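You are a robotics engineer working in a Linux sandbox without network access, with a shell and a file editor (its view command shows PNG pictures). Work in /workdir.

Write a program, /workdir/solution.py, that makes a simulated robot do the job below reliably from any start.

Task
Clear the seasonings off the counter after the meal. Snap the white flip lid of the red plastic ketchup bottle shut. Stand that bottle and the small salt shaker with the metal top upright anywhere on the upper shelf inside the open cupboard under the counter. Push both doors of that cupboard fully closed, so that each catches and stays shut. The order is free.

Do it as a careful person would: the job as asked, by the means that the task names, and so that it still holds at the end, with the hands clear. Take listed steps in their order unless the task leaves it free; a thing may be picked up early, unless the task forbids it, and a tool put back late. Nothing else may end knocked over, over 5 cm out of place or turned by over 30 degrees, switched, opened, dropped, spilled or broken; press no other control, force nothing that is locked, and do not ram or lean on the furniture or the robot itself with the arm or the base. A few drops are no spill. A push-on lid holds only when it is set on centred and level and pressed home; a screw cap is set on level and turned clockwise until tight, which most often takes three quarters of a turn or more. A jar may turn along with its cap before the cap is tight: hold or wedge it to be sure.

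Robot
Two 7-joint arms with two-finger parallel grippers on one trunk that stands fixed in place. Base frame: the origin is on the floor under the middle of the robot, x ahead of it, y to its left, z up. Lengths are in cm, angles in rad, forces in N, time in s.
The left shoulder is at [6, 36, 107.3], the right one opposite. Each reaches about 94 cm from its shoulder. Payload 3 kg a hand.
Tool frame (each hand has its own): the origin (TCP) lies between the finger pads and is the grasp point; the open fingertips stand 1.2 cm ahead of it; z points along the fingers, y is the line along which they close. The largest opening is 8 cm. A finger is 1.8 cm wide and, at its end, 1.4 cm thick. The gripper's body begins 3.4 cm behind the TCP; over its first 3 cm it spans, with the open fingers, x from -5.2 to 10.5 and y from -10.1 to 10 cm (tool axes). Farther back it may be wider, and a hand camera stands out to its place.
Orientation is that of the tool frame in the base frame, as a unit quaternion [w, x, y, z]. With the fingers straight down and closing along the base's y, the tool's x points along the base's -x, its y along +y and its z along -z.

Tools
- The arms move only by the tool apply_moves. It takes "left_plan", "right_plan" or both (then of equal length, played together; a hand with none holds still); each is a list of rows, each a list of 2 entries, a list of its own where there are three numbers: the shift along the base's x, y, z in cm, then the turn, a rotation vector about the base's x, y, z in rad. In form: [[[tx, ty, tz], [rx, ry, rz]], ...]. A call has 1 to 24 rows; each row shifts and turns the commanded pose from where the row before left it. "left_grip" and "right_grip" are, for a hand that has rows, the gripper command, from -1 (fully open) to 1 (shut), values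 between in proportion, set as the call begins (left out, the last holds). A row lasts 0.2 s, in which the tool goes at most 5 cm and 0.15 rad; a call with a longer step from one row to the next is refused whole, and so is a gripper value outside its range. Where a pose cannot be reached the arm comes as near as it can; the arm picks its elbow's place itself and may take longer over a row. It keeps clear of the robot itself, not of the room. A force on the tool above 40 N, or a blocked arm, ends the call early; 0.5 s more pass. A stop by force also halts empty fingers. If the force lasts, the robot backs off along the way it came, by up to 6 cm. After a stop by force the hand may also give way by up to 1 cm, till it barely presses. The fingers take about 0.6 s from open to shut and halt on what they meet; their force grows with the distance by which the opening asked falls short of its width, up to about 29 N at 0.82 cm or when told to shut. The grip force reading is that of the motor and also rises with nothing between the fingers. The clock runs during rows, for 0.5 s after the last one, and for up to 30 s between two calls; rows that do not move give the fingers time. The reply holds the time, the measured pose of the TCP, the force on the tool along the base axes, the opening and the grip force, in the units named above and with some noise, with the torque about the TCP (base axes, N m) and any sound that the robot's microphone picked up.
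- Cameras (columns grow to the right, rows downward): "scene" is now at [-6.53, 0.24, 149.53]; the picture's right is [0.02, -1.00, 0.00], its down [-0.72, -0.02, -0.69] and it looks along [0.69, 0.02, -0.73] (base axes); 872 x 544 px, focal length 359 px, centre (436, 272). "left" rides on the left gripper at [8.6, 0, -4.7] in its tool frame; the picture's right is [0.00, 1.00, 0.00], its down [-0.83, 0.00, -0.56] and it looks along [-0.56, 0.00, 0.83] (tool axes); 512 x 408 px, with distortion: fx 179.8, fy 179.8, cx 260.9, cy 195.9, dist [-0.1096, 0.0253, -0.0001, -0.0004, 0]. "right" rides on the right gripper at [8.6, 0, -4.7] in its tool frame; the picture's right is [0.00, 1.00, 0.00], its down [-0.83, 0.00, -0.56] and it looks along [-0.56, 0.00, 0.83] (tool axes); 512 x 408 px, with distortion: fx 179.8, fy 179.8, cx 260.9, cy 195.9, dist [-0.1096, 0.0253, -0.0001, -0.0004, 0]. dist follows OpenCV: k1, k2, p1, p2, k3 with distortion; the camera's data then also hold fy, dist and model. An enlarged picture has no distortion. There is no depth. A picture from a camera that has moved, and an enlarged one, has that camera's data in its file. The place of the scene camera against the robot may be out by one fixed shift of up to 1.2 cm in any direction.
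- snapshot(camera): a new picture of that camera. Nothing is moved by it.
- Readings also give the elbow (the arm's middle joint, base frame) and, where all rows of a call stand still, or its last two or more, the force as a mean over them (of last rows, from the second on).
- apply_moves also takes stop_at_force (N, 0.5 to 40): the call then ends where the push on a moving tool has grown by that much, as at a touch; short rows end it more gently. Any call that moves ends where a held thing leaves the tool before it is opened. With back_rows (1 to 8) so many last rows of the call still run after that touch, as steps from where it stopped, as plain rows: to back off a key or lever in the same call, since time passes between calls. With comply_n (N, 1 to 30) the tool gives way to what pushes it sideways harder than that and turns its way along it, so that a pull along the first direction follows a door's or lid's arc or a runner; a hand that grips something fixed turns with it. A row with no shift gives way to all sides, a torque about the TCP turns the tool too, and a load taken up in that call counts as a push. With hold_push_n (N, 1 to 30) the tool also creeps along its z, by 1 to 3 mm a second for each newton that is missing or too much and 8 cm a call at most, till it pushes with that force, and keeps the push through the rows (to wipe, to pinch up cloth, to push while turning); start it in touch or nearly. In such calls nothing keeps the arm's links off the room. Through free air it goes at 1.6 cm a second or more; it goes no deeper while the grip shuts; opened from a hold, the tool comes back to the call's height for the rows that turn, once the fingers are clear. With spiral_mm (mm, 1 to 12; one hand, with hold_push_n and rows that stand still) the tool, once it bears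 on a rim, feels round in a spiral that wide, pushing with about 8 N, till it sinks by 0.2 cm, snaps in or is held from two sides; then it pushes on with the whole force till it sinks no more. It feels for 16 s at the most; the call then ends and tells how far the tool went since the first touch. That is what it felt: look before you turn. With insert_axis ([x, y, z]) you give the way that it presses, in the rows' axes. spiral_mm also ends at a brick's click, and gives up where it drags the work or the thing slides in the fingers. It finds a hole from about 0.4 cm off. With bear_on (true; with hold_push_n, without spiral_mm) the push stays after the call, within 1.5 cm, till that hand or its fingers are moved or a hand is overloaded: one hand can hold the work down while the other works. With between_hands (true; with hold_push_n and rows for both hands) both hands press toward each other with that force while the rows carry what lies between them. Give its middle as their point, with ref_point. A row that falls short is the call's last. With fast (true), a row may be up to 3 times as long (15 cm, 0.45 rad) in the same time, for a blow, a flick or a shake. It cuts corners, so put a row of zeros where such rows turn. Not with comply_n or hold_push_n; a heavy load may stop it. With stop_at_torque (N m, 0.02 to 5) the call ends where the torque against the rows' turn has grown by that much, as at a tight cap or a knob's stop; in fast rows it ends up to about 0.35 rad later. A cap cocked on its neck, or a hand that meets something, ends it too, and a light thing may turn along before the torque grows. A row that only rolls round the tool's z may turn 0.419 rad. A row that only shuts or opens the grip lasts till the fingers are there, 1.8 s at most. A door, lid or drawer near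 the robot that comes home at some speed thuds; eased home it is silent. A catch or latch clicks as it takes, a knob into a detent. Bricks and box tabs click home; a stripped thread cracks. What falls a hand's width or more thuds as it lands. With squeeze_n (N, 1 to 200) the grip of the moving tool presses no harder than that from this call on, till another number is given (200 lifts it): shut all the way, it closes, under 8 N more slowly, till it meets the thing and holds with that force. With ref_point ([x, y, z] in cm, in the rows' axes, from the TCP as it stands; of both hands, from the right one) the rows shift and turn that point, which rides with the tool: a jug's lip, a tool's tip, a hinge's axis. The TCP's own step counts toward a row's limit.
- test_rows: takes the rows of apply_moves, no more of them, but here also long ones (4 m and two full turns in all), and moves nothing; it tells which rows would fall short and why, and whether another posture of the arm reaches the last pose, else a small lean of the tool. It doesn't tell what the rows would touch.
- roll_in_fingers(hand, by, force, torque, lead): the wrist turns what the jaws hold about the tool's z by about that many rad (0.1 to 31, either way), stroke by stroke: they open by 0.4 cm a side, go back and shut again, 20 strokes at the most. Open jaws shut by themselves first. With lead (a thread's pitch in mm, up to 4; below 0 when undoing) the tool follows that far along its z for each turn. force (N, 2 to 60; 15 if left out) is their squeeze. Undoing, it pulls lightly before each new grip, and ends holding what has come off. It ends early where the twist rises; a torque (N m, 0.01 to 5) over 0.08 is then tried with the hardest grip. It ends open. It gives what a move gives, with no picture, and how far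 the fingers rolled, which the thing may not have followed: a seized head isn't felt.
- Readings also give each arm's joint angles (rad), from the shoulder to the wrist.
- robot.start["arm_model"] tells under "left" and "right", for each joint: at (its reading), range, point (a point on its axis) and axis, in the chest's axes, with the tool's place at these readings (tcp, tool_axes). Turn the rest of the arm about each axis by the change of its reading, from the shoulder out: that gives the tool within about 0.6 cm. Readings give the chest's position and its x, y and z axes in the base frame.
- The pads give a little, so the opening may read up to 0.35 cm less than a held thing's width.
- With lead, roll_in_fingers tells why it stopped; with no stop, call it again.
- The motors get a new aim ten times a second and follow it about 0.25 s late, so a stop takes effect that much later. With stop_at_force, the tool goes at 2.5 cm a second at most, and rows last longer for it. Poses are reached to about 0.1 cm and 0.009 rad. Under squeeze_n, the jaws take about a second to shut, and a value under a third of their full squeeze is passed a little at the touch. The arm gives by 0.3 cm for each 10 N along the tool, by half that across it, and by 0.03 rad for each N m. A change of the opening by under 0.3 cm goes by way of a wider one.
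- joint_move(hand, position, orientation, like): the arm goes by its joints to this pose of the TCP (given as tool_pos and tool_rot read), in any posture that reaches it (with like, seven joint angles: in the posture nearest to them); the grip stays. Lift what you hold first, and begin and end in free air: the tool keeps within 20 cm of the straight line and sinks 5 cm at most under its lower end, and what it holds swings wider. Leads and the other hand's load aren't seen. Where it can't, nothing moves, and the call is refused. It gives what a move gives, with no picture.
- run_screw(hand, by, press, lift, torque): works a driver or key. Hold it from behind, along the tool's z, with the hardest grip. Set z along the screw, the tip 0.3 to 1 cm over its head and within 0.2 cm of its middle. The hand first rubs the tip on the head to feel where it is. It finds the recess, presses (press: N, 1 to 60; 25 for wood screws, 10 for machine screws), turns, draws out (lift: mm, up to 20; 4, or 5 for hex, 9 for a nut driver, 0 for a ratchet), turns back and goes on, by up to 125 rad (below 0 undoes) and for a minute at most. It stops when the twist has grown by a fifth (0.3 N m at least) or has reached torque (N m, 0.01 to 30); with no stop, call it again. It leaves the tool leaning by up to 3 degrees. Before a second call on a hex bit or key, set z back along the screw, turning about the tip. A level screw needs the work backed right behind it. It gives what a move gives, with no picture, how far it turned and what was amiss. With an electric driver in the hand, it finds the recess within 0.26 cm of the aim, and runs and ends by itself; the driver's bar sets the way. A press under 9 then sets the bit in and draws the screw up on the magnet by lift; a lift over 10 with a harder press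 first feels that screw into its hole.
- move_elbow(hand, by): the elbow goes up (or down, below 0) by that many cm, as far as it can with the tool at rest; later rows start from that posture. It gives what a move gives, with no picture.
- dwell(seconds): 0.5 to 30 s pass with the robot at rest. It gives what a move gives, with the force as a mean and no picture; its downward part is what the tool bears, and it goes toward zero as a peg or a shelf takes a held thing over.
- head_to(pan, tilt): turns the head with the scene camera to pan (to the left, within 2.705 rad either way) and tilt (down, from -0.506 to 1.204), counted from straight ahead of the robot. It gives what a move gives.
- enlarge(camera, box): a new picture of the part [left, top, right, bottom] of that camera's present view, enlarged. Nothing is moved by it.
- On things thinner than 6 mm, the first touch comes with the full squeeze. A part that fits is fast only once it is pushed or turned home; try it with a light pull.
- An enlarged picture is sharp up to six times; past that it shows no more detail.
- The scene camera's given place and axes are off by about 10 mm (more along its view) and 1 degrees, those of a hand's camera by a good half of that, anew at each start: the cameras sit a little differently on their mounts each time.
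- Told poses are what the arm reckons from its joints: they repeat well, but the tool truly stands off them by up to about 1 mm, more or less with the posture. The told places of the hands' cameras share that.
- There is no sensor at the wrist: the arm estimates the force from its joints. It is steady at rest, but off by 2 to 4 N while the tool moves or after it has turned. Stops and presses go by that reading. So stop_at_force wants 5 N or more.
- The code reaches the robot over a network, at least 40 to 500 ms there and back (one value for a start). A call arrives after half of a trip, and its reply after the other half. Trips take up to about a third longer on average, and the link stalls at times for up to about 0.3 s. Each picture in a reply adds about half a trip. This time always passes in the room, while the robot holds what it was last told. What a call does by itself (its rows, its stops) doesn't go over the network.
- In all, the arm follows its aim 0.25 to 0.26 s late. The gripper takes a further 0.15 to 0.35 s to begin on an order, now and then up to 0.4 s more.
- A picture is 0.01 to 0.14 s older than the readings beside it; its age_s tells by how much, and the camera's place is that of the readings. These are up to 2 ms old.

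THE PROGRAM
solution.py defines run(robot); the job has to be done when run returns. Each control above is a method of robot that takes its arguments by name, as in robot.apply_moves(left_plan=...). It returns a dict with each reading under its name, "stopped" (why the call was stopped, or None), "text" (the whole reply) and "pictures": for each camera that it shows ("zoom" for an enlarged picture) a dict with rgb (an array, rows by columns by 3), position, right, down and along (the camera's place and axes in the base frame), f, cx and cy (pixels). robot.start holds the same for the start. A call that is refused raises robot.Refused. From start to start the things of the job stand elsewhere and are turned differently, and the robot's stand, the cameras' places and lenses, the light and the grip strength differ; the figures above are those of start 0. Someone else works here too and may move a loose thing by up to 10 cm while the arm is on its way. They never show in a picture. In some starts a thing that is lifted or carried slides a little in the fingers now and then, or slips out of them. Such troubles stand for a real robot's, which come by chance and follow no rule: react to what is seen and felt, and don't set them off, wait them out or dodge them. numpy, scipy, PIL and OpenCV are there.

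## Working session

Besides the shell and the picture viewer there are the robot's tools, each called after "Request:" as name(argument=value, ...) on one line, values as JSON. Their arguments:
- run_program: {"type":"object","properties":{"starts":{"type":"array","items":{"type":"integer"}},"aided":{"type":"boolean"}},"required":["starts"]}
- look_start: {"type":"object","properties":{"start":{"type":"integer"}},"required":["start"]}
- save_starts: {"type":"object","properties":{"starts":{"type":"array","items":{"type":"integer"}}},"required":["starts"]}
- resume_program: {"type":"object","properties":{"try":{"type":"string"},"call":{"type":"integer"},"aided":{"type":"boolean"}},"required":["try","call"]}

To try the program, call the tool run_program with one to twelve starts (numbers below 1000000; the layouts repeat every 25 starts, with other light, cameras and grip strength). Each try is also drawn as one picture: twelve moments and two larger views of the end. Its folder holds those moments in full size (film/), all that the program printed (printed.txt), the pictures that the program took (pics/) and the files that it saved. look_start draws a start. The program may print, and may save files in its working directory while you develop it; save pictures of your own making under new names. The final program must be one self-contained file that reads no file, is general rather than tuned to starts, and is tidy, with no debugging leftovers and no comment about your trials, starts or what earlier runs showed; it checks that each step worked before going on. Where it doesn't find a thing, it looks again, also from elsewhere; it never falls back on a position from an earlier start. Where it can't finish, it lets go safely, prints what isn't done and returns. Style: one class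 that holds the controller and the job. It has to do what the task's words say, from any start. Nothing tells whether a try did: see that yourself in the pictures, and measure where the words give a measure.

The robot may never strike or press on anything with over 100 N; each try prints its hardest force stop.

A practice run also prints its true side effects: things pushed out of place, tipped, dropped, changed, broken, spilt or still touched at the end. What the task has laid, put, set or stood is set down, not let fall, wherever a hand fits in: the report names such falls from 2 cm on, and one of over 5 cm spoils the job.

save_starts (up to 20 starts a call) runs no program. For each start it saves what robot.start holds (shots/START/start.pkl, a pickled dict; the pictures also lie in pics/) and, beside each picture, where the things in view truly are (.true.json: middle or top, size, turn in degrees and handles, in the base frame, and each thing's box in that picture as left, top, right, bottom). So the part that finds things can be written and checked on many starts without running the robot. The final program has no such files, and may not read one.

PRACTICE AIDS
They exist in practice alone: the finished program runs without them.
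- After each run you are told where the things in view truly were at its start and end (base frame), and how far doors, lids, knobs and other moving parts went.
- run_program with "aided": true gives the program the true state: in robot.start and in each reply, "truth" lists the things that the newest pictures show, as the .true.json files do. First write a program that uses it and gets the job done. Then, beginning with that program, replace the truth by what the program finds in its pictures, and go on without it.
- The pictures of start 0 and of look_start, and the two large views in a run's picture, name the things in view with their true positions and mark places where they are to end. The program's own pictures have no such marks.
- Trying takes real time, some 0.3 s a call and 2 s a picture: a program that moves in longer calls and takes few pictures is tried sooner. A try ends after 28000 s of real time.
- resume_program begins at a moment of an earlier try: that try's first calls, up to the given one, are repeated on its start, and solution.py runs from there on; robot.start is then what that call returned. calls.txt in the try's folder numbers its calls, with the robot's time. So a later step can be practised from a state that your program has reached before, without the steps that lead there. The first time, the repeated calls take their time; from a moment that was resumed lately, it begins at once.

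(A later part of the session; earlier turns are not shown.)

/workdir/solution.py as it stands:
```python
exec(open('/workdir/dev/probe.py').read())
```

```bash
cd /workdir && cat src/42_look.py src/48_run.py
```

```text
    # ---------------------------------------------------------- looking
    def view_of(self, camera, picture):
        balls = []
        for hand in HANDS:
            centres, radii = arm_balls(hand, self.joints(hand), np.vstack([HAND_BALLS, finger_outline(self.gap(hand))]))
            balls.append(np.c_[centres[0], radii + (camera != hand)])
        return make_view(camera, picture, np.vstack(balls), self.mount.get(camera, np.zeros(6)))

    def take(self, camera):
        return self.view_of(camera, self.robot.snapshot(camera=camera)["pictures"][camera])

    def zoom(self, view, points):
        """An enlarged picture of the part of the present view that holds the points."""
        pixels = project(view, points)
        low, high = pixels.min(0), pixels.max(0)
        half = np.clip(((high - low) / view.size).max(), 1 / 6, 0.8) * view.size / 2
        middle = np.clip((low + high) / 2, half, view.size - half)
        reply = self.robot.enlarge(camera=view.camera, box=[int(v) for v in (*(middle - half), *(middle + half))])
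        return self.view_of(view.camera, reply["pictures"]["zoom"])

    def screens(self):
        """The parts of the robot's body and of the kitchen that may hide things."""
        return (OWN_BLOCKS + [block(self.kitchen, *FURNITURE[n]) for n in (0, 1, 3, 4)]
                + [door_blocks(self.kitchen, DOORS[name], angle)[0] for name, angle in self.door.items()])

    def look_at(self, sights, elevations, distance, earlier=(), hands=HANDS):
        """A picture of the sights (points), from another side than the earlier views if that can be done."""
        target, scene = sights.mean(0), (self.blocks(), OPEN_HAND)
        screens = self.screens() + [b for thing in self.where.values() for b in thing_blocks(thing)]
        for hand in filter(self.load.get, HANDS):
            hands, scene = [OTHER[hand]], (self.blocks(OTHER[hand]), OPEN_HAND)
            screens += self.arm_blocks(hand, HAND_BALLS, 0)

        def make_plan(azimuth, elevation, away, roll, nod):
            sight = tool_axes(self.kitchen[2] + azimuth, elevation, roll)
            eyes, camera = target - away[:, None] * sight[:, :, 2], sight @ turn(-nod, 1, 2)
            x, y, z = np.moveaxis((sights - eyes[:, None]) @ camera, 2, 0)
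            shown = in_sight(eyes[:, None], sights, screens) & (np.abs(x) < 1.3 * z) & (-z < y) & (y < 0.4 * z)
            bonus = 8 * shown.mean(1) - 3 * np.abs(away / distance - 1)
            if earlier:
                alike = sight[:, :, 2] @ unit(target - np.array([view.pos for view in earlier])).T
                bonus += 5 * np.minimum(np.arccos(np.minimum(alike.max(1), 1)) - 0.8, 0)
            for view in earlier if len(hands) == 1 else ():
                bonus -= np.maximum(camera[:, :, 0] @ view.axes[:, 0] - 0.3, 0) * (view.camera in hands)
            axes = camera @ CAMERA_AXES.T
            return SimpleNamespace(pos=(eyes - axes @ CAMERA_AT)[:, None], axes=axes[:, None], scenes=[scene], key=0,
                                   bonus=np.maximum(bonus - 8, 0.5 - FAR))

        hand, ways = self.best_ways(make_plan, [-2, elevations[0], 0.7 * distance, -np.pi, 0.05],
                                    [2, elevations[1], 1.7 * distance, np.pi, 0.35], hands)
        if not hand:
            raise RuntimeError("no hand can bring its camera into place")
        self.begin(hand, ways, OPEN)
        return self.take(hand)

    def look_round(self):
        """Finds the cupboard roughly, turning the head and the wrists if the first pictures do not show it."""
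        views = [self.view_of(camera, picture) for camera, picture in self.robot.start["pictures"].items()]
        for pan in (0.7, -0.7, 0.0, None):
            found = find_cupboard(views, self.rng)
            if found is not None:
                self.kitchen, self.door = found[:3], dict(zip(DOORS, found[3:]))
                return
            if pan is not None:
                with suppress(self.robot.Refused):
                    self.command("head_to", pan=pan, tilt=0.8)
                for hand in HANDS:
                    self.lead(hand, [(self.pose(hand)[0], tool_axes(pan, 1.35, 0))])
                views += [self.take(camera) for camera in ("scene", *HANDS)]
        raise RuntimeError("the cupboard is not in sight")

    def survey(self):
        """Measures the cameras' mounts and the cupboard, and finds the things and what else is in the way."""
        if self.kitchen is None:
            self.look_round()
        self.where, self.lost = {}, {}
        self.clutter = {COUNTER: block(self.kitchen, *ROOM_OVER[COUNTER]), SHELF: block(self.kitchen, *DOOR_ROOM)}
        sights, views = lattice(self.kitchen, [2, 26], [-30, 0, 30], COUNTER + 2).reshape(-1, 3), []
        for hand in sorted(HANDS, key=lambda hand: -np.linalg.norm(SHOULDER[hand] - sights.mean(0))):
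            for _ in range(3):
                views.append(self.look_at(sights, (0.6, 1.45), 50, views, [hand]))
        self.mount = calibrate(views, self.kitchen)
        views = [make_view(view.camera, view.picture, view.balls, self.mount[view.camera]) for view in views]
        found = fit_cupboard(views, [*self.kitchen, *self.door.values()], [1.5, 1.5, 0.02, 0.05, 0.05], self.rng)
        self.kitchen, self.door = found[:3], dict(zip(DOORS, found[3:]))
        self.clutter = {level: block(self.kitchen, *ROOM_OVER[level]) for level in SURFACES}
        for name in THINGS:
            self.seek(make_thing(name, [*sights.mean(0)[:2], 0], COUNTER), views)
        self.clutter[COUNTER] = find_clutter(views, self.kitchen, COUNTER, [], self.where.values())
        sights, views = lattice(self.kitchen, [7, 17], np.arange(-35, 16, 10), SHELF + 1).reshape(-1, 3), []
        for _ in range(3):
            views.append(self.look_at(sights, (0.5, 0.95), 42, views))
        self.clutter[SHELF] = find_clutter(views, self.kitchen, SHELF, self.screens(), [])
        self.surveyed = True

    def seek(self, last, views=()):
        """Looks for a thing on its level, each time from a new side, till a fresh picture bears its pose out."""
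        name, level, kind, views = last.name, last.level, THINGS[last.name], list(views)
        edge, width = SURFACES[level][:2]
        places = lattice(self.kitchen, np.arange(edge, 50, 0.7), np.arange(-width, width, 0.7), level).reshape(-1, 3)
        if self.surveyed:
            places = places[self.free_space(places, name) > 0]
        found = None
        for looks in range(8):
            if len(views) > 1:
                found = max((find_thing(name, views, places, lying, self.rng) for lying in (False, True)),
                            key=lambda thing: thing.evidence)
            likely = found if found and found.fit > kind.least_fit / 2 else last
            sights = likely.foot + np.outer([0.15, 0.5, 1], likely.axes[:, 2] * kind.height)
            views.append(self.look_at(sights, (0.8, 1.3) if likely.lying and level == COUNTER else (0.45, 1.0),
                                      28 + kind.height / 2, views[len(views) - 2 * looks:]))
            margin = 4.5 if likely is found else 16
            views.append(self.zoom(views[-1], (sights[:, None] + margin * CORNERS).reshape(-1, 3)))
            if likely is found and fit_thing(found, views[-1:], self.rng, pull=8).fit > 1.5 * kind.least_fit:
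                found = fit_thing(found, views, self.rng)
                if name == "bottle" and not found.lying:
                    found = find_lid(found, views)
                    self.snapped &= not found.lid_open
                found.vouched = np.linalg.norm(found.foot - last.foot) < 0.6
                self.where[name] = found
                return
        raise RuntimeError(f"the {name} is not in sight")

    def find_again(self, name):
        for hand in HANDS:
            self.retreat(hand)
        self.seek(self.lost[name])
        del self.lost[name]

    @contextmanager
    def handling(self, name):
        """If something goes wrong in here, the thing is no longer known to be where it was."""
        try:
            yield
        except RuntimeError:
            self.lost[name] = self.where.pop(name)
            raise

    def confirm(self, hand, name):
        """Checks from where the hand is that a thing is as it should be."""
        thing, views = self.where[name], [self.take(hand)]
        here = rival = fit_thing(thing, views, self.rng, pull=8)
        if name == "bottle":
            near = np.arange(-10, 10, 0.7)
            rival = find_thing(name, views, lattice(thing.row, near, near, thing.level).reshape(-1, 3), thing.lying, self.rng)
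        moved = np.linalg.norm(rival.foot - thing.foot) > 1.5 and here.evidence < 0.7 * rival.evidence - 6
        with self.handling(name):
            if moved or here.fit < THINGS[name].least_fit and not thing.vouched:
                raise RuntimeError(f"the {name} is not seen where it should be")

    def check_door(self, name):
        """Looks how far a door stands open; what the hand felt holds unless an open door is clearly seen."""
        side, views = DOORS[name], []
        frame = door_frame(self.kitchen, side, max(self.door[name], 0.3))
        sights = placed(frame, [[0, -side * radius, DOOR_TOP + 2] for radius in (22, 34, 46)])
        for _ in range(2):
            views.append(self.look_at(sights, (0.7, 1.3), 40, views))
        self.door[name] = find_door(views, self.kitchen, side) or self.door[name]
        self.doubted.remove(name)

    # ---------------------------------------------------------- putting things right
    def retreat(self, hand):
        """Takes an empty hand back from a lost thing, and straight out of the room in which that may be."""
        (pos, axes), start = self.pose(hand), self.joints(hand)
        if clearance(hand, start, self.blocks(hand), OPEN_HAND)[0] > 0:
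            return
        self.grip(hand, OPEN)
        back = pos + 6 * unit(0.3 * UP - axes[:, 2])
        way, length = unit(self.rng.normal(size=(3000, 3)) + UP - axes[:, 2]), self.rng.uniform(1, 45, 3000)
        steps = back + (way * length[:, None])[:, None] * np.linspace(0, 1, 9)[:, None]
        known = self.blocks(hand, without=self.lost), OPEN_HAND
        plan = SimpleNamespace(pos=steps, axes=axes, key=0, bonus=way @ (UP - axes[:, 2]) - length / 15,
                               scenes=[([], OPEN_HAND)] + [known] * 7 + [(self.blocks(hand), OPEN_HAND)])
        ways = strokes(hand, plan, 0.5, start=start)
        self.slide(hand, [(back, axes)] + [(end, axes) for end in ways.pos[:1, -1]], 2.0)

    def note_slips(self):
        """A thing that has left the fingers is to be looked for on the surface under them, if there is one."""
        for hand, load in self.load.items():
            if load and self.gap(hand) < HOLDING:
                self.load[hand], pos = None, self.pose(hand)[0]
                level = COUNTER if pos[2] > COUNTER else SHELF
                if within(self.kitchen, pos)[0] > SURFACES[level][0] - 4:
                    self.lost[load.name] = make_thing(load.name, [*pos[:2], 0], level)

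    def put_down(self, hand):
        """Sets what a hand still holds down where it is, or else on a free place on the shelf or the counter."""
        load, held = self.load[hand], self.held_thing(hand)
        depth = within(self.kitchen, held.foot)[0] - THINGS[load.name].radius
        for level, (edge, *_) in SURFACES.items():
            if depth > edge and -1 < held.level - level < 2.5 * LIFT:
                self.release(hand, level)
                return
        load.balls = loaded_hand(load.name, style_axes(0, load.style), slack=3)
        for level in self.rng.permutation(list(SURFACES)):
            settings = self.settings(hand, load.name, level, {load.style: ROOMY})
            if len(settings.q):
                self.set_down(hand, settings, level)
                return
        raise RuntimeError(f"no place for the {load.name}")

    def raising_ways(self, thing):
        """Ways to take a lying thing by its top, swing it round, tip it up on its foot and leave it."""
        kind, blocks = THINGS[thing.name], self.blocks(without=[thing.name])
        part = np.array([0, 0, 0, 0.25, 0.5, 0.75, 1, 1, 1, 1, 1, 1, 1, 1])
        tilt = np.pi / 2 * np.array([1, 1, 1, 1, 1, 1, 1, 0.8, 0.6, 0.4, 0.2, 0, 0, 0])
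        lift, back = np.r_[0, 0, np.full(10, 1.2), 0, 0], np.r_[8, np.zeros(12), 8]
        heights, radii = np.array(kind.balls).T

        def make_plan(pitch, flip, turned, x, y):
            frames = rot_z(thing.yaw + np.outer(turned, part)) @ rot_y(tilt)
            feet = thing.foot + np.c_[x, y, 0 * x][:, None] * part[:, None]
            feet[..., 2] = thing.level + lift + kind.thickness / 2 * np.sin(tilt)
            axes = frames @ tool_axes(0, pitch, np.pi * (flip > 0.5))[:, None]
            pos = feet + frames[..., 2] * kind.grip_at - back[:, None] * axes[..., 2]
            swept = np.min([self.free_space(feet[:, step] + frames[:, step, :, 2] * height, thing.name) - radius
                            for step in range(3, 8) for height, radius in zip(heights, radii)], 0)
            space = np.minimum(self.free_space(feet[:, -1], thing.name),
                               within(self.kitchen, feet[:, -1])[:, 0] - SURFACES[thing.level][0]) - kind.radius
            bonus = np.minimum(swept - 1, 0) + np.minimum(space - 3, 0) - np.abs(turned) / 3 - np.hypot(x, y) / 10
            scenes = [(blocks, OPEN_HAND if step in (0, 12, 13) else HAND_BALLS) for step in range(len(part))]
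            return SimpleNamespace(pos=pos, axes=axes, scenes=scenes, key=11, bonus=np.where(space > 0.8, bonus, -FAR))

        return self.best_ways(make_plan, [kind.pitches[0], 0, -np.pi, -12, -12], [0.8, 1, np.pi, 12, 12])

    def stand_up(self, name):
        thing = self.where[name]
        hand, ways = self.raising_ways(thing)
        if not hand:
            raise RuntimeError(f"no hand can stand the {name} up")
        way = self.begin(hand, ways, OPEN)
        path = list(zip(way.pos, way.axes))
        self.confirm(hand, name)
        self.lost[name] = self.where.pop(name)
        self.slide(hand, path[1:2], 1.0)
        self.take_hold(hand, name)
        try:
            self.slide(hand, path[2:-2], 1.0)
        except RuntimeError:
            self.lead(hand, [(self.pose(hand)[0] - 3 * UP, self.pose(hand)[1])], 0.25, stop_at_force=6)
            self.let_go(hand)
            raise
        del self.lost[name]
        axes = way.axes[-1]
        self.note_load(hand, make_thing(name, [0, 0, bearing(axes[:, 2])], thing.level, lid_open=thing.lid_open), axes)
        self.release(hand, thing.level, askew=True)

    # ---------------------------------------------------------- the order of the work
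    def open_steps(self):
        """What remains to be done, the most urgent first: each step's name, tries, method and arguments."""
        if not self.surveyed:
            return [("look over the kitchen", 3, self.survey)]
        steps = [(f"put the {load.name} down", 6, self.put_down, hand) for hand, load in self.load.items() if load]
        if steps:
            return steps
        steps += [(f"find the {name} again", 8, self.find_again, name) for name in self.lost]
        steps += [(f"stand the {name} up", 5, self.stand_up, name) for name, thing in self.where.items() if thing.lying]
        steps += [(f"look at the {name}", 4, self.check_door, name) for name in self.doubted]
        standing = {name: thing for name, thing in self.where.items() if not thing.lying}
        if "bottle" in standing and not self.snapped:
            steps.append(("snap the lid shut", 5, self.shut_lid))
        out = [name for name in THINGS if name in standing and standing[name].level == COUNTER]
        steps += [(f"put the {' and the '.join(names)} on the shelf", 6, self.stow, names)
                  for names in ([out, out[:1], out[1:]] if len(out) > 1 else [out]) if names]
        return steps + [(f"shut the {name}", 3, self.shut_door, name)
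                        for name in sorted(DOORS, key=self.door.get, reverse=True) if self.door[name]]

    def attempt(self, what, method, *arguments):
        try:
            method(*arguments)
        except (RuntimeError, ValueError, self.robot.Refused) as trouble:
            print(f"Trouble while trying to {what}: {trouble}")
            self.note_slips()

    def run(self):
        tried = Counter()
        while steps := [step for step in self.open_steps() if tried[step[0]] < step[1]]:
            what, _, *call = steps[0]
            tried[what] += 1
            self.attempt(what, *call)
        if self.kitchen is not None:
            for hand in HANDS:
                self.attempt(f"clear the {hand} hand", self.park, hand)
        undone = [step[0] for step in self.open_steps()]
        undone += [f"find the {name}" for name in THINGS if name not in {**self.where, **self.lost}]
        print("Not done: " + "; ".join(undone) if undone else "The job is done.")


def run(robot):
    Job(robot).run()
```

```bash
cd /workdir && cat src/44_work.py
```

```text
    # ---------------------------------------------------------- the lid
    def lid_path(self, axes):
        """The TCP's way down behind the lid, round with it and onto the cap."""
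        bottle = self.where["bottle"]
        behind = on_lid(bottle, LID_OPEN, axes, off=1.0)
        arc = [on_lid(bottle, angle, axes) for angle in np.linspace(LID_OPEN, 0.35, 7)]
        return np.stack([behind + 4 * UP, behind, *arc, on_lid(bottle, 0, axes, reach=2.3)], 1)

    def lid_ways(self):
        bottle = self.where["bottle"]
        scene = self.blocks(without=["bottle"]), SHUT_HAND
        shut, opened = (thing_blocks(make_thing("bottle", bottle.row, bottle.level, lid_open=state))
                        for state in (False, True))

        def make_plan(azimuth, pitch, flip):
            axes = tool_axes(azimuth, pitch, np.pi * (flip > 0.5))
            pos = self.lid_path(axes)[:, [0, 1, 4, 9]]
            near = np.min([tool_clearance(pos[:, step], axes, own, HAND_BALLS)
                           for step, own in ((1, opened), (2, shut), (3, shut))], 0)
            hooked = np.maximum(axes[:, :, 2] @ heading(bottle.yaw), 0)
            bonus = np.where(near > 0.5, np.minimum(near - 1.5, 0) - 2 * hooked - np.abs(pitch - 0.9) / 2, -FAR)
            return SimpleNamespace(pos=pos, axes=axes[:, None], scenes=[scene] * 4, key=0, bonus=bonus)

        return self.best_ways(make_plan, [-np.pi, 0.4, 0], [np.pi, 1.4, 1])

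    def shut_lid(self):
        """Folds the lid down with the shut fingers and presses it till it clicks."""
        hand, ways = self.lid_ways()
        if not hand or ways.merit[0] < 0.5:
            self.bring_nearer("bottle", HANDS)
            return
        axes = self.begin(hand, ways, SHUT).axes[0]
        self.confirm(hand, "bottle")
        path = [(pos, axes) for pos in self.lid_path(axes[None])[0]]
        with self.handling("bottle"):
            self.slide(hand, path[:2])
            self.slide(hand, path[2:-1], 0.4)
            self.clicked = False
            self.lead(hand, [(path[-1][0] + 0.6 * UP, axes), (path[-1][0] - 1.4 * UP, axes)], 0.2, stop_at_force=15)
            self.snapped = self.clicked
            self.lead(hand, [(path[-1][0] + 5 * UP, axes)])
            if not self.snapped:
                raise RuntimeError("the lid did not click")
        self.where["bottle"].lid_open = False

    # ---------------------------------------------------------- the doors
    def door_ways(self, name, goal):
        """Ways to swing a door to the goal angle with the shut fingers."""
        side, start, inner = DOORS[name], self.door[name], goal > self.door[name]
        angles = np.r_[start, start, np.linspace(start, goal, int(abs(goal - start) / 0.16) + 2), goal, goal]
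        off, back = np.zeros((2, len(angles)))
        off[[0, 1, -2, -1]], back[[0, -1]] = 1.5 if inner else 2.5, 5
        blocks, scenes = self.blocks(without=[name]), []
        for angle, stand_off in zip(angles, off):
            leaf, handle = door_blocks(self.kitchen, side, angle)
            leaf[7] = -1.2
            scenes.append((blocks + [leaf, handle], SHUT_HAND if stand_off else HAND_BALLS))

        def make_plan(radius, height, slant, pitch, roll, follows):
            height, pos, axes = np.minimum(height, DOOR_TOP - 1.8), [], []
            for step, angle in enumerate(angles):
                facing = self.kitchen[2] - side * (follows * angle + (1 - follows) * (start + goal) / 2)
                axes.append(tool_axes(facing + np.pi * inner + slant, pitch, roll))
                pos.append(on_door(self.kitchen, side, angle, radius, height, axes[-1], inner, off[step])
                           - back[step] * axes[-1][:, :, 2])
            bonus = np.minimum(radius - 30, 0) / 12 - np.maximum(radius - 40, 0) / 5 - np.abs(slant) * np.cos(pitch) / 2
            return SimpleNamespace(pos=np.stack(pos, 1), axes=np.stack(axes, 1), scenes=scenes, key=len(pos) // 2,
                                   bonus=bonus)

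        slant = 1.9 if inner else 1.2
        hand, ways = self.best_ways(make_plan, [32 if inner else 14, 44, -slant, -0.2, -np.pi, 0],
                                    [43, 94, slant, 1.7 if goal else 1.1, np.pi, 1])
        return hand, ways, angles

    def swing_door(self, name, goal):
        """Swings a door to the goal angle; at 0 it is pressed home."""
        hand, ways, angles = self.door_ways(name, goal)
        if not hand:
            raise RuntimeError(f"no hand can swing the {name}")
        way = self.begin(hand, ways, SHUT)
        path = list(zip(way.pos, way.axes))
        self.clicked = False
        self.doubted.add(name)
        if goal:
            stopped = self.lead(hand, path[1:-2], 0.5, stop_at_force=14)
        else:
            near, home = ((way.pos[-3] + depth * heading(self.kitchen[2]), way.axes[-3]) for depth in (-1.2, 2.0))
            stopped = (self.lead(hand, path[1:-3] + [near], 0.5, stop_at_force=14)
                       or self.lead(hand, [home], 0.2, stop_at_force=12))
        here, axes = self.pose(hand)
        fine = np.linspace(2, len(path) - 3, 100)
        apart = np.linalg.norm(np.stack([np.interp(fine, range(len(path)), p) for p in way.pos.T], 1) - here, axis=1)
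        self.door[name] = float(np.interp(fine[np.argmin(apart)], range(len(path)), angles))
        if abs(self.door[name] - goal) > 0.07:
            off = way.pos[1] - way.pos[2]
            self.lead(hand, [(here + off, axes), (here + off - 5 * axes[:, 2], axes)])
            raise RuntimeError(f"the {name} is blocked at {math.degrees(self.door[name]):.0f} degrees")
        self.door[name] = goal
        self.lead(hand, path[-2:])
        if goal == 0 and not (stopped and self.clicked):
            raise RuntimeError(f"the {name} did not click into its catch")
        self.doubted.remove(name)

    def shut_door(self, name):
        while self.door[name] > 0.5:
            self.swing_door(name, max(self.door[name] - 0.62, 0.35))
        self.swing_door(name, 0.0)

    def widest(self, name):
        """How far a door can open before it nears the robot's body."""
        side = DOORS[name]
        for angle in np.arange(self.door[name], np.pi / 2, 0.02):
            edge = placed(door_frame(self.kitchen, side, angle),
                          [[0, -side * DOOR_WIDTH, 72], [-4.6, -side * 43, 72], [0, -side * 38, 72]])
            if distance_to(OWN_BLOCKS, edge[None], np.zeros(3))[0] < 3:
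                return angle
        return max(np.pi / 2, self.door[name])

    # ---------------------------------------------------------- carrying
    def grasps(self, hand, name, without=()):
        """Ways to reach for a thing, take it and lift it."""
        kind, thing = THINGS[name], self.where[name]
        first, last = (int(grip_style(pitch, 0)) for pitch in kind.pitches)
        azimuth, style = grid(bearing(thing.foot - SHOULDER[hand]) + np.arange(-1.9, 1.91, 0.12),
                              np.arange(first, last + 2))
        axes = style_axes(azimuth, style)
        at = np.tile(thing.foot + kind.grip_at * UP, (len(axes), 1))
        own = thing_blocks(thing)
        near = tool_clearance(at, axes, own, OPEN_HAND)
        bonus = np.where(near > 0, np.minimum(near - 0.8, 0), -FAR)
        if thing.lid_open:
            bonus = np.where(np.cos(azimuth - thing.yaw) > 0.8, bonus, -FAR)
        pos = np.stack([at - 8 * axes[:, :, 2], at - 4 * axes[:, :, 2], at, at + LIFT * UP], 1)
        scene = self.blocks(without=[name, *without]), OPEN_HAND
        ways = strokes(hand, SimpleNamespace(pos=pos, axes=axes[:, None], scenes=[scene] * 4, key=2, bonus=bonus),
                       TIGHT, keep=2500)
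        ways.style = style[ways.index]
        return ways

    def free_space(self, feet, name):
        """How far places on a surface are from the cupboard's sides and from all on it but this thing."""
        blocks = [*self.clutter.values(), *(block(self.kitchen, *spans) for spans in FURNITURE[3:5])]
        blocks += [b for other, thing in self.where.items() if other != name for b in thing_blocks(thing)]
        return distance_to(blocks, (feet[:, None] + 2.5 * UP).astype(np.float32), [0.0])

    def settings(self, hand, name, level, grasp_merit, door=None, liking=None):
        """Ways to bring a thing to a free place on the shelf or the counter, set it down and leave it."""
        kind = THINGS[name]
        scene = self.blocks(without=[name], door=door), OPEN_HAND
        edge = SURFACES[level][0] + kind.radius
        heights, radii = np.array(kind.balls).T

        def make_plan(x, y, azimuth, pitch, flip):
            feet, style = placed(self.kitchen, np.stack([x, y, np.full(len(x), level)], 1)), grip_style(pitch, flip)
            axes, at = style_axes(self.kitchen[2] + azimuth, style), feet + kind.grip_at * UP
            back = -10 * heading(self.kitchen[2] + azimuth) * (level == SHELF)
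            pos = np.stack([at + 3.5 * UP + back, at + LIFT * UP, at, at - 4 * axes[:, :, 2], at - 8 * axes[:, :, 2]], 1)
            space = self.free_space(feet, name) - kind.radius
            entering = distance_to(scene[0], (feet + back)[:, None] + np.outer(heights + 3.5, UP), radii)
            bonus = (np.minimum(space - 3.5, 0) / 1.5 + np.minimum(x - edge - 2, 0) + np.minimum(entering - 3, 0)
                     + np.minimum([grasp_merit.get(s, -FAR) for s in style], ROOMY) - ROOMY)
            bonus = np.where((space > 1.2) & (entering > TIGHT), bonus + (liking(feet) if liking else 0), -FAR)
            return SimpleNamespace(pos=pos, axes=axes[:, None], scenes=[scene] * 5, key=1, bonus=bonus)

        pitches = np.array([min(grasp_merit) // 2 - 0.5, max(grasp_merit) // 2 + 0.5]) * PITCH_STEP
        low, high = [edge + 0.8, -36, -1.3, pitches[0], 0], [edge + (8 if level == SHELF else 20), 36, 1.3, pitches[1], 1]
        ways = search(hand, make_plan, low, high, self.rng, 5000)
        ways.style, ways.foot = grip_style(*ways.choice.T[3:]), ways.pos[:, 2] - kind.grip_at * UP
        return ways

    def transfer(self, name, level, without=(), door=None, liking=None):
        """The better hand's grasps and settings for moving a thing to that level; None if no hand can."""
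        best = None
        for hand in HANDS:
            grasps = self.grasps(hand, name, without)
            merits = {style: grasps.merit[grasps.style == style].max() for style in set(grasps.style)}
            settings = self.settings(hand, name, level, merits, door, liking) if merits else grasps
            if len(settings.q):
                merit = settings.merit[0] - 0.3 * (hand in self.parked)
                if not best or merit > best.merit:
                    best = SimpleNamespace(name=name, level=level, liking=liking, hand=hand, grasps=grasps,
                                           settings=settings, merit=merit)
        return best

    def leaving_room(self, name, later):
        """A liking for places on the shelf that leave the later transfer its best ways."""
        ways, radius = picked(later.settings, slice(300)), THINGS[name].radius
        ys, loss = np.arange(-36, 37, 2.0), []
        for y in ys:
            foot = placed(self.kitchen, [SHELF_EDGE + radius + 2.5, y, SHELF])
            blocks = thing_blocks(make_thing(name, [*foot[:2], self.kitchen[2]], SHELF))
            room = np.min([tool_clearance(ways.pos[:, step], ways.axes[:, step], blocks, OPEN_HAND)
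                           for step in range(4)], 0)
            room = np.minimum(room, np.linalg.norm(ways.foot - foot, axis=1) - radius - THINGS[later.name].radius)
            loss.append(max((ways.merit + np.minimum(room - ways.room, 0)).max() - ways.merit[0], -4))
        return lambda feet: np.interp(within(self.kitchen, feet)[:, 1], ys, loss)

    def take_hold(self, hand, name):
        self.grip(hand, SHUT)
        if not THINGS[name].gaps[0] < self.gap(hand) < THINGS[name].gaps[1]:
            raise RuntimeError(f"the fingers did not take the {name} (opening {self.gap(hand):.1f} cm)")

    def check_hold(self, hand):
        if self.gap(hand) < HOLDING:
            raise RuntimeError(f"the {self.load[hand].name} slipped out of the fingers")

    def held_thing(self, hand):
        """The load as it should hang in the fingers."""
        (pos, axes), load = self.pose(hand), self.load[hand]
        return make_thing(load.name, [*pos[:2], bearing(axes[:, 2]) + load.yaw], pos[2] - THINGS[load.name].grip_at,
                          lid_open=load.lid_open)

    def looks_shifted(self, hand):
        """Whether the hand's camera shows the load otherwise than at the last look."""
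        self.check_hold(hand)
        load = self.load[hand]
        before, load.view = load.view, self.take(hand)
        return likeness(before, load.view, self.held_thing(hand)) < 0.4

    def lower(self, hand, level):
        """Lowers the load's foot as far as to a level, and tells whether it met something before that."""
        pos, axes = self.pose(hand)
        met = self.lead(hand, [(pos + (level - self.held_thing(hand).level) * UP, axes)], 0.25, stop_at_force=6)
        self.check_hold(hand)
        return met

    def feel_free(self, hand):
        """Checks that the load, carried low over the counter, has not slid down onto it."""
        pose = self.pose(hand)
        if self.lower(hand, COUNTER + 0.6):
            raise RuntimeError(f"the {self.load[hand].name} slid in the fingers")
        self.slide(hand, [pose])

    def choose_grasp(self, plan):
        """The best of a transfer's grasps from which a route leads on to one of its settings."""
        grasps, settings = plan.grasps, picked(plan.settings, slice(200))
        apart = np.linalg.norm(grasps.q[:, None, -1] - settings.q[:, 0], axis=2)
        best = np.array([grasps.merit[grasps.style == style].max() for style in settings.style])
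        worth = np.where(grasps.style[:, None] == settings.style,
                         settings.merit + grasps.merit[:, None] - best - 0.3 * apart, -np.inf)
        blocks = self.blocks(plan.hand, without=[plan.name])
        for _ in range(8):
            i, j = np.unravel_index(np.argmax(worth), worth.shape)
            axes = grasps.axes[i, 0]
            if np.isfinite(worth[i, j]) and find_route(plan.hand, grasps.q[i, -1], settings.q[j, 0], blocks,
                                                       loaded_hand(plan.name, axes), self.rng, axes[2], effort=300):
                return picked(grasps, [i])
            worth -= 1.5 * np.outer(np.linalg.norm(grasps.q[:, -1] - grasps.q[i, -1], axis=1) < 1,
                                    np.linalg.norm(settings.q[:, 0] - settings.q[j, 0], axis=1) < 1)
        raise RuntimeError(f"no route for carrying the {plan.name}")

    def pick_up(self, hand, name, grasp):
        grasp = self.begin(hand, grasp, OPEN)
        self.confirm(hand, name)
        axes, at = grasp.axes[0], self.where[name].foot + THINGS[name].grip_at * UP
        with self.handling(name):
            self.slide(hand, [(at - 5 * axes[:, 2], axes), (at, axes)])
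            self.take_hold(hand, name)
        self.note_load(hand, self.where.pop(name), axes)
        self.slide(hand, [(at + LIFT * UP, axes)], 1.0)
        if self.looks_shifted(hand):
            self.feel_free(hand)

    def note_load(self, hand, thing, axes):
        self.load[hand] = SimpleNamespace(name=thing.name, lid_open=thing.lid_open, view=self.take(hand), up=axes[2],
                                          style=int(grip_style(math.asin(-axes[2, 2]), axes[2, 0] + 0.5)),
                                          yaw=thing.yaw - bearing(axes[:, 2]), balls=loaded_hand(thing.name, axes))

    def glide(self, hand, settings, level):
        """Carries the load straight and low over the counter, to a setting on it or off its edge."""
        (pos, axes), load, part = self.pose(hand), self.load[hand], np.linspace(0, 1, 13)
        if level == COUNTER:
            shift, turned = settings.pos[:, 1] - pos, wrap(bearing(settings.axes[:, 0, :, 2]) - bearing(axes[:, 2]))
            inner = 1.0
        else:
            course, turned = grid(np.linspace(-1.2, 1.2, 13), np.linspace(-1, 1, 9))
            depth, radius = within(self.kitchen, pos)[0] - COUNTER_EDGE, THINGS[load.name].radius
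            shift = -heading(self.kitchen[2] + course) * ((depth + radius) / np.cos(course))[:, None]
            inner = max(depth - radius - 0.5, 0) / (depth + radius)
        ways = self.ways_from_here(hand, pos + shift[:, None] * part[:, None], rot_z(np.outer(turned, part)) @ axes,
                                   load.balls, LIFT - 0.9)
        if not len(ways.q):
            return
        apart = np.linalg.norm(ways.q[:, None, -1] - settings.q[:, 0], axis=2)
        best = ways.index[np.argmax(ways.merit + (settings.merit - apart).max(1))]
        legs = np.linspace(0, inner, int(inner * np.linalg.norm(shift[best]) / 15) + 2)[1:]
        *stops, end = [(pos + done * shift[best], rot_z(done * turned[best]) @ axes) for done in (*legs, 1.0)]
        for stop in stops:
            self.slide(hand, [stop], 2.0)
            if self.looks_shifted(hand):
                self.feel_free(hand)
        if inner < 1:
            self.slide(hand, [end], 2.0)
            if self.looks_shifted(hand):
                self.slide(hand, [(place + LIFT * UP, held) for place, held in (end, stops[-1])])
                self.feel_free(hand)
                self.slide(hand, [end], 2.0)

    def set_down(self, hand, settings, level):
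        way = picked(settings, self.go_to_any(hand, settings.q[:, 0], settings.merit))
        self.lead(hand, [(way.pos[1], way.axes[1])], stop_at_force=12)
        self.check_hold(hand)
        self.release(hand, level)

    def release(self, hand, level, askew=False):
        """Lowers the load onto the surface under it, sees to it that it stands upright, and leaves it."""
        name, above = self.load[hand].name, self.pose(hand)
        if not self.lower(hand, level - 1.2):
            self.slide(hand, [above])
            raise RuntimeError(f"the {name} did not meet anything to stand on")
        held = self.held_thing(hand)
        thing = make_thing(name, held.row, level, lid_open=held.lid_open)
        if askew or held.level > level + 0.9:
            with suppress(RuntimeError):
                self.straighten(hand, thing)
        self.let_go(hand)
        self.load[hand] = None
        (pos, axes), (aside, rise) = self.pose(hand), grid([0, -0.3, 0.3], [0, 0.3, 0.8])
        back = unit(np.outer(aside, axes[:, 1]) + np.outer(rise, UP) - axes[:, 2])
        places = pos - 3 * axes[:, 2] + back[:, None] * np.array([[0], [2.5], [5]])
        ways = self.ways_from_here(hand, places, axes, OPEN_HAND, -1, -3 * np.hypot(aside, rise))
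        self.where[name] = thing
        with self.handling(name):
            self.slide(hand, [(place, axes) for place in (ways.pos[0] if len(ways.q) else places[0])[::2]])
        self.confirm(hand, name)

    def straighten(self, hand, thing):
        """Turns the load upright on its foot, watched by the other hand's camera, and notes where it then stands."""
        height = THINGS[thing.name].height
        for _ in range(3):
            (pos, axes), views = self.pose(hand), []
            sights = thing.foot + np.outer([0.1, 0.3, 0.6], height * UP)
            for _ in range(2):
                views.append(self.look_at(sights, (0.25, 0.9), 28 + height / 2, views))
                views.append(self.zoom(views[-1], (sights[:, None] + (3 + height / 3) * CORNERS).reshape(-1, 3)))
            foot, lean = find_lean(make_thing(thing.name, self.held_thing(hand).row, thing.level), views,
                                   bearing(axes[:, 2]), self.rng)
            thing.row[:2] = thing.foot[:2] = foot[:2]
            if abs(lean) < 0.06:
                return
            share, across = np.linspace(1, 0.4, 7), heading(bearing(axes[:, 2]) + np.pi / 2)
            turns = Rotation.from_rotvec(np.outer(-lean * np.outer(share, [0, 0.5, 1]), across)).as_matrix()
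            turns = turns.reshape(len(share), -1, 3, 3)
            ways = self.ways_from_here(hand, foot + 0.4 * UP + turns @ (pos - foot), turns @ axes, HAND_BALLS, 0.3,
                                       10 * (share - 1))
            if not len(ways.q):
                return
            self.slide(hand, list(zip(ways.pos[0], ways.axes[0])), 0.7)
            self.lower(hand, self.held_thing(hand).level - 2.5)

    def carry(self, plan):
        self.park(OTHER[plan.hand])
        grasp = self.choose_grasp(plan)
        again = self.settings(plan.hand, plan.name, plan.level, {grasp.style[0]: ROOMY}, liking=plan.liking)
        settings = joined([picked(plan.settings, plan.settings.style == grasp.style[0]), again])
        self.pick_up(plan.hand, plan.name, grasp)
        self.glide(plan.hand, settings, plan.level)
        self.set_down(plan.hand, settings, plan.level)

    def bring_nearer(self, name, hands):
        """Moves a thing on the counter to where these hands reach it with ease."""
        def liking(feet):
            reach = np.min([np.linalg.norm((feet - SHOULDER[hand])[:, :2], axis=1) for hand in hands], 0)
            return -np.abs(reach - 62) / 8

        plan = self.transfer(name, COUNTER, liking=liking)
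        if not plan:
            raise RuntimeError(f"no hand can move the {name}")
        self.carry(plan)

    def shelf_merit(self, hand, name, door=None):
        """How well a hand could set a thing on the shelf if it held it the best way."""
        first, last = (int(grip_style(pitch, 0)) for pitch in THINGS[name].pitches)
        ways = self.settings(hand, name, SHELF, dict.fromkeys(range(first, last + 2), ROOMY), door)
        return ways.merit[0] if len(ways.q) else -FAR

    def make_way(self, names):
        """Opens a door that is ajar farther, if that makes the shelf much easier to reach."""
        def ease(door):
            plans = [self.transfer(name, SHELF, without=names, door=door) for name in names]
            return sum(min(plan.merit, 2.8) if plan else -1 for plan in plans)

        name = min(DOORS, key=self.door.get)
        now, widest = ease({}), self.widest(name)
        if now < 2.5 * len(names):
            angles = [a for a in {min(0.8, widest), min(0.95, widest)} if a > self.door[name] + 0.15]
            gains = {angle: ease({name: angle}) - now - 0.2 * angle for angle in angles}
            if gains and max(gains.values()) > 0.8:
                self.swing_door(name, max(gains, key=gains.get))

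    def stow(self, names):
        """Takes one of these things from the counter to the shelf, or nearer to a hand that can."""
        self.make_way(names)
        plans = {name: self.transfer(name, SHELF) for name in names}
        name = max(names, key=lambda n: min(plans[n].merit, 2.5) + 0.3 * (n == "shaker") if plans[n] else -FAR)
        others = [other for other in names if other != name]
        later = self.transfer(others[0], SHELF, without=[name]) if others else None
        liking = self.leaving_room(name, later) if later else None
        plan = self.transfer(name, SHELF, liking=liking)
        if not plans[name] or plans[name].merit < 0.8:
            merits = {hand: self.shelf_merit(hand, name) for hand in HANDS}
            hand = max(merits, key=merits.get)
            far = np.linalg.norm((self.where[name].foot - SHOULDER[hand])[:2]) > 78
            if far and merits[hand] > (plan.merit + 0.7 if plan else -FAR):
                self.bring_nearer(name, [hand])
                return
        if not plan:
            raise RuntimeError(f"no hand can take the {name} to the shelf")
        self.carry(plan)
```

```bash
cd /workdir && cp -r src dev/src_v3 && cat src/*.py > solution.py && python -m py_compile solution.py && cat dev/logged.py dev/sum.py && cat dev/probe.py
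```

```text
"""unaided job with a log (the log alone reads the truth when the run is aided)"""
import glob,pickle,time,sys
exec(''.join(open(f).read() for f in sorted(glob.glob('/workdir/src/*.py'))))
np.set_printoptions(precision=2,suppress=True,linewidth=200)
NAMES={'bottle':'tomato ketchup bottle','shaker':'salt shaker'}
LOG=open('log.txt','w')
def log(*a): print(*a,file=LOG,flush=True)
_fit=fit_thing
def fit_thing(thing,views,rng,pull=0.0):
    f=_fit(thing,views,rng,pull)
    if pull: log(f'   CHECK {thing.name} ly{int(thing.lying)} z{thing.level:.0f} fit {f.fit:.2f} ev {f.evidence:.0f} d {f.row-thing.row}')
    return f
_find=find_thing
def find_thing(name,views,places,lying,rng):
    f=_find(name,views,places,lying,rng);log(f'   FIND {name} ly{int(lying)} n{len(views)} fit {f.fit:.2f} ev {f.evidence:.0f} at {f.row}');return f
class Logged(Job):
    out=[];what=''
    def tell(s):
        T={t['name']:t for t in s.now.get('truth') or []}
        return ' '.join(f"{n[0]}{T[v]['centre']} tilt {T[v]['tilt']}" for n,v in NAMES.items() if v in T)+' '+str([T[k]['now'] for k in T if 'now' in T[k] and ('door' in k or 'lid' in k)]) if T else ''
    def command(s,control,**a):
        r=Job.command(s,control,**a);h=a.get('hand') or ('left' if 'left_plan' in a else 'right')
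        log(f"{s.now['clock']:6.1f} {control[:5]} {h[0]} p{s.now[h+'_tool_pos']} gap {s.now[h+'_finger_gap']} F{s.now[h+'_force']} {s.now.get('heard','')} {(r or '')[:70]} | {s.tell()}")
        return r
    def view_of(s,camera,picture):
        v=Job.view_of(s,camera,picture);s.out.append((s.what,sys._getframe(2).f_code.co_name,camera,dict(picture),v.balls,{k:v for k,v in s.now.items() if k not in ('pictures','text')}));log('   PIC',len(s.out)-1,camera,s.out[-1][1]);return v
    def seek(s,last,views=()):
        Job.seek(s,last,views);t=s.where[last.name];log('   FOUND',t.name,t.row[:2],'yaw %.0f'%np.degrees(wrap(t.yaw-np.pi/2*(not t.lying))),t.level,'lying',t.lying,'lid',t.lid_open,'vouched',t.vouched)
    def check_door(s,name):
        Job.check_door(s,name);log('   DOORS',np.degrees(list(s.door.values())))
    def attempt(s,what,method,*a):
        s.what=what;log('==',what,'%.0f'%time.process_time())
        def logged(*a):
            try: method(*a)
            except Exception as e:
                log('TROUBLE',repr(e))
                if not isinstance(e,RuntimeError):
                    import traceback;log(traceback.format_exc())
                raise
        Job.attempt(s,what,logged,*a)
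        if what.startswith('look') and s.kitchen is not None: log('   KITCHEN',s.kitchen,np.degrees(list(s.door.values())),s.mount)
    def run(s):
        try: Job.run(s)
        finally: pickle.dump(dict(views=s.out,mount=s.mount,kitchen=s.kitchen),open('views.pkl','wb'));log('CPU %.0f'%time.process_time())
def run(robot): Logged(robot).run()
import resource
_run=run
def run(robot):
    try: _run(robot)
    finally: log('RSS',resource.getrusage(resource.RUSAGE_SELF).ru_maxrss//1024,resource.getrlimit(resource.RLIMIT_AS))
import sys,glob,re
for d in sorted(glob.glob(f'/workdir/runs/{sys.argv[1]}_start*')):
    L=open(d+'/log.txt').read().split('\n');out=[]
    for l in L:
        if l.startswith('=='): out.append('|'+''.join(w[0] for w in l.split()[1:-1]))
        elif 'CHECK' in l: w=l.split();out.append(w[1][0]+('L' if w[2]=='ly1' else '')+w[5][1:].replace('.',''))
        elif 'FOUND' in l: out.append('F')
        elif 'TROUBLE' in l: out.append('!!'+l[22:90])
        elif 'DOORS' in l or l.startswith('CPU'): out.append(l.strip())
        elif 'thud' in l: out.append('THUD')
    print(d.split('start')[-1],' '.join(out))
exec(open('/workdir/dev/logged.py').read())
def run(robot):
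    j=Logged(robot);h='left';ims=[]
    D=pickle.load(open('/workdir/runs/023_start221/views.pkl','rb'));j.kitchen=D['kitchen'];j.mount=D['mount'];j.door={'left door':.35,'right door':1.57}
    j.clutter={COUNTER:block(j.kitchen,(-3,50),(-90,90),(91,96))}
    p,a=j.pose(h);print(p,a,j.gap(h))
    j.load[h]=SimpleNamespace(name='bottle',balls=loaded_hand('bottle',a),up=a[2],yaw=0,lid_open=False)
    sights=p-np.outer([3,9,16],UP);v=None;views=[SimpleNamespace(pos=p-40*a[:,2]*s,axes=np.eye(3),camera='x') for s in (1,-1)]
    v=j.look_at(sights,(0.05,.3),35,views)
    def tell(tag):
        z=j.zoom(v,(sights[:,None]+9*CORNERS).reshape(-1,3));ims.append(z.rgb)
        r=robot.snapshot(camera='right');t={t['name']:t for t in r['truth']}.get(NAMES['bottle'],{});print(tag,j.gap(h),j.now[h+'_force'],j.now[h+'_moment'],{k:t.get(k) for k in ('centre','tilt','yaw')})
    tell('held')
    j.grip(h,j.gap(h)+.7);tell('open')
    j.grip(h,8);tell('wide')
    cv2.imwrite('m.png',np.hstack(ims)[...,::-1])
```

Request:
run_program(starts=[222,224])

```text
start 222: the program ran to its end; ended at 331 s after 160 calls; force stops 0; side effects: none; picture: runs/025_start222/film.png
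truly, at the start (base frame, cm): tomato ketchup bottle flip lid middle [60.8, 78.0, 113.0], turned to 100.0 degrees (shut 0.0, open 150.0); tomato ketchup bottle middle [60.9, 75.3, 101.2], turned 2.0 degrees; top cupboard shelf top [73.8, 83.2, 52.3], turned -45.0 degrees; salt shaker middle [70.0, 63.2, 95.8], turned -133.0 degrees; left cupboard door middle [31.0, 74.2, 51.3], turned to 20.0 degrees (shut 0.0, open 108.0); right cupboard door middle [68.2, 14.5, 51.3], turned to 90.0 degrees (shut 0.0, open 108.0)
truly, at the end (base frame, cm): tomato ketchup bottle flip lid middle [76.9, 51.6, 72.3], turned to -0.0 degrees (shut 0.0, open 150.0); tomato ketchup bottle middle [76.9, 51.6, 62.0], turned -18.0 degrees; salt shaker middle [66.6, 58.9, 56.7], turned -104.0 degrees; left cupboard door middle [37.3, 79.0, 51.3], turned to -0.0 degrees (shut 0.0, open 108.0); right cupboard door middle [69.5, 46.7, 51.3], turned to -0.0 degrees (shut 0.0, open 108.0)
truly, parts that move: tomato ketchup bottle flip lid turns from 0 (shut) to 150 (open) degrees: 100 at the start, -0 to 100 on the way, -0 at the end; left cupboard door turns from 0 (shut) to 108 (open) degrees: 20 at the start, -0 to 20 on the way, -0 at the end; right cupboard door turns from 0 (shut) to 108 (open) degrees: 90 at the start, 0 to 90 on the way, -0 at the end; kitchen scale tare button slides from 0 (shut) to 2 (open) mm: -0 at the start, -0 to -0 on the way, -0 at the end
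The job is done.

start 224: the program ran to its end; ended at 406 s after 162 calls; force stops 0; side effects: none; picture: runs/025_start224/film.png
truly, at the start (base frame, cm): tomato ketchup bottle flip lid middle [77.9, 19.4, 113.0], turned to 100.0 degrees (shut 0.0, open 150.0); tomato ketchup bottle middle [80.0, 21.1, 101.2], turned 129.0 degrees; salt shaker middle [83.3, -31.7, 95.8], turned 65.0 degrees; left cupboard door middle [69.3, 15.5, 51.3], turned to 20.0 degrees (shut 0.0, open 108.0); right cupboard door middle [53.5, -53.0, 51.3], turned to 90.0 degrees (shut 0.0, open 108.0)
truly, at the end (base frame, cm): tomato ketchup bottle flip lid middle [86.1, -25.7, 72.3], turned to -0.0 degrees (shut 0.0, open 150.0); tomato ketchup bottle middle [86.0, -25.7, 62.0], turned 55.0 degrees; salt shaker middle [84.2, -37.6, 56.7], turned 49.0 degrees; left cupboard door middle [77.2, 14.5, 51.3], turned to -0.0 degrees (shut 0.0, open 108.0); right cupboard door middle [77.2, -31.1, 51.3], turned to -0.0 degrees (shut 0.0, open 108.0)
truly, parts that move: tomato ketchup bottle flip lid turns from 0 (shut) to 150 (open) degrees: 100 at the start, -0 to 100 on the way, -0 at the end; left cupboard door turns from 0 (shut) to 108 (open) degrees: 20 at the start, -0 to 20 on the way, -0 at the end; right cupboard door turns from 0 (shut) to 108 (open) degrees: 90 at the start, 0 to 90 on the way, -0 at the end; kitchen scale tare button slides from 0 (shut) to 2 (open) mm: -0 at the start, -0 to -0 on the way, -0 at the end
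The job is done.
```

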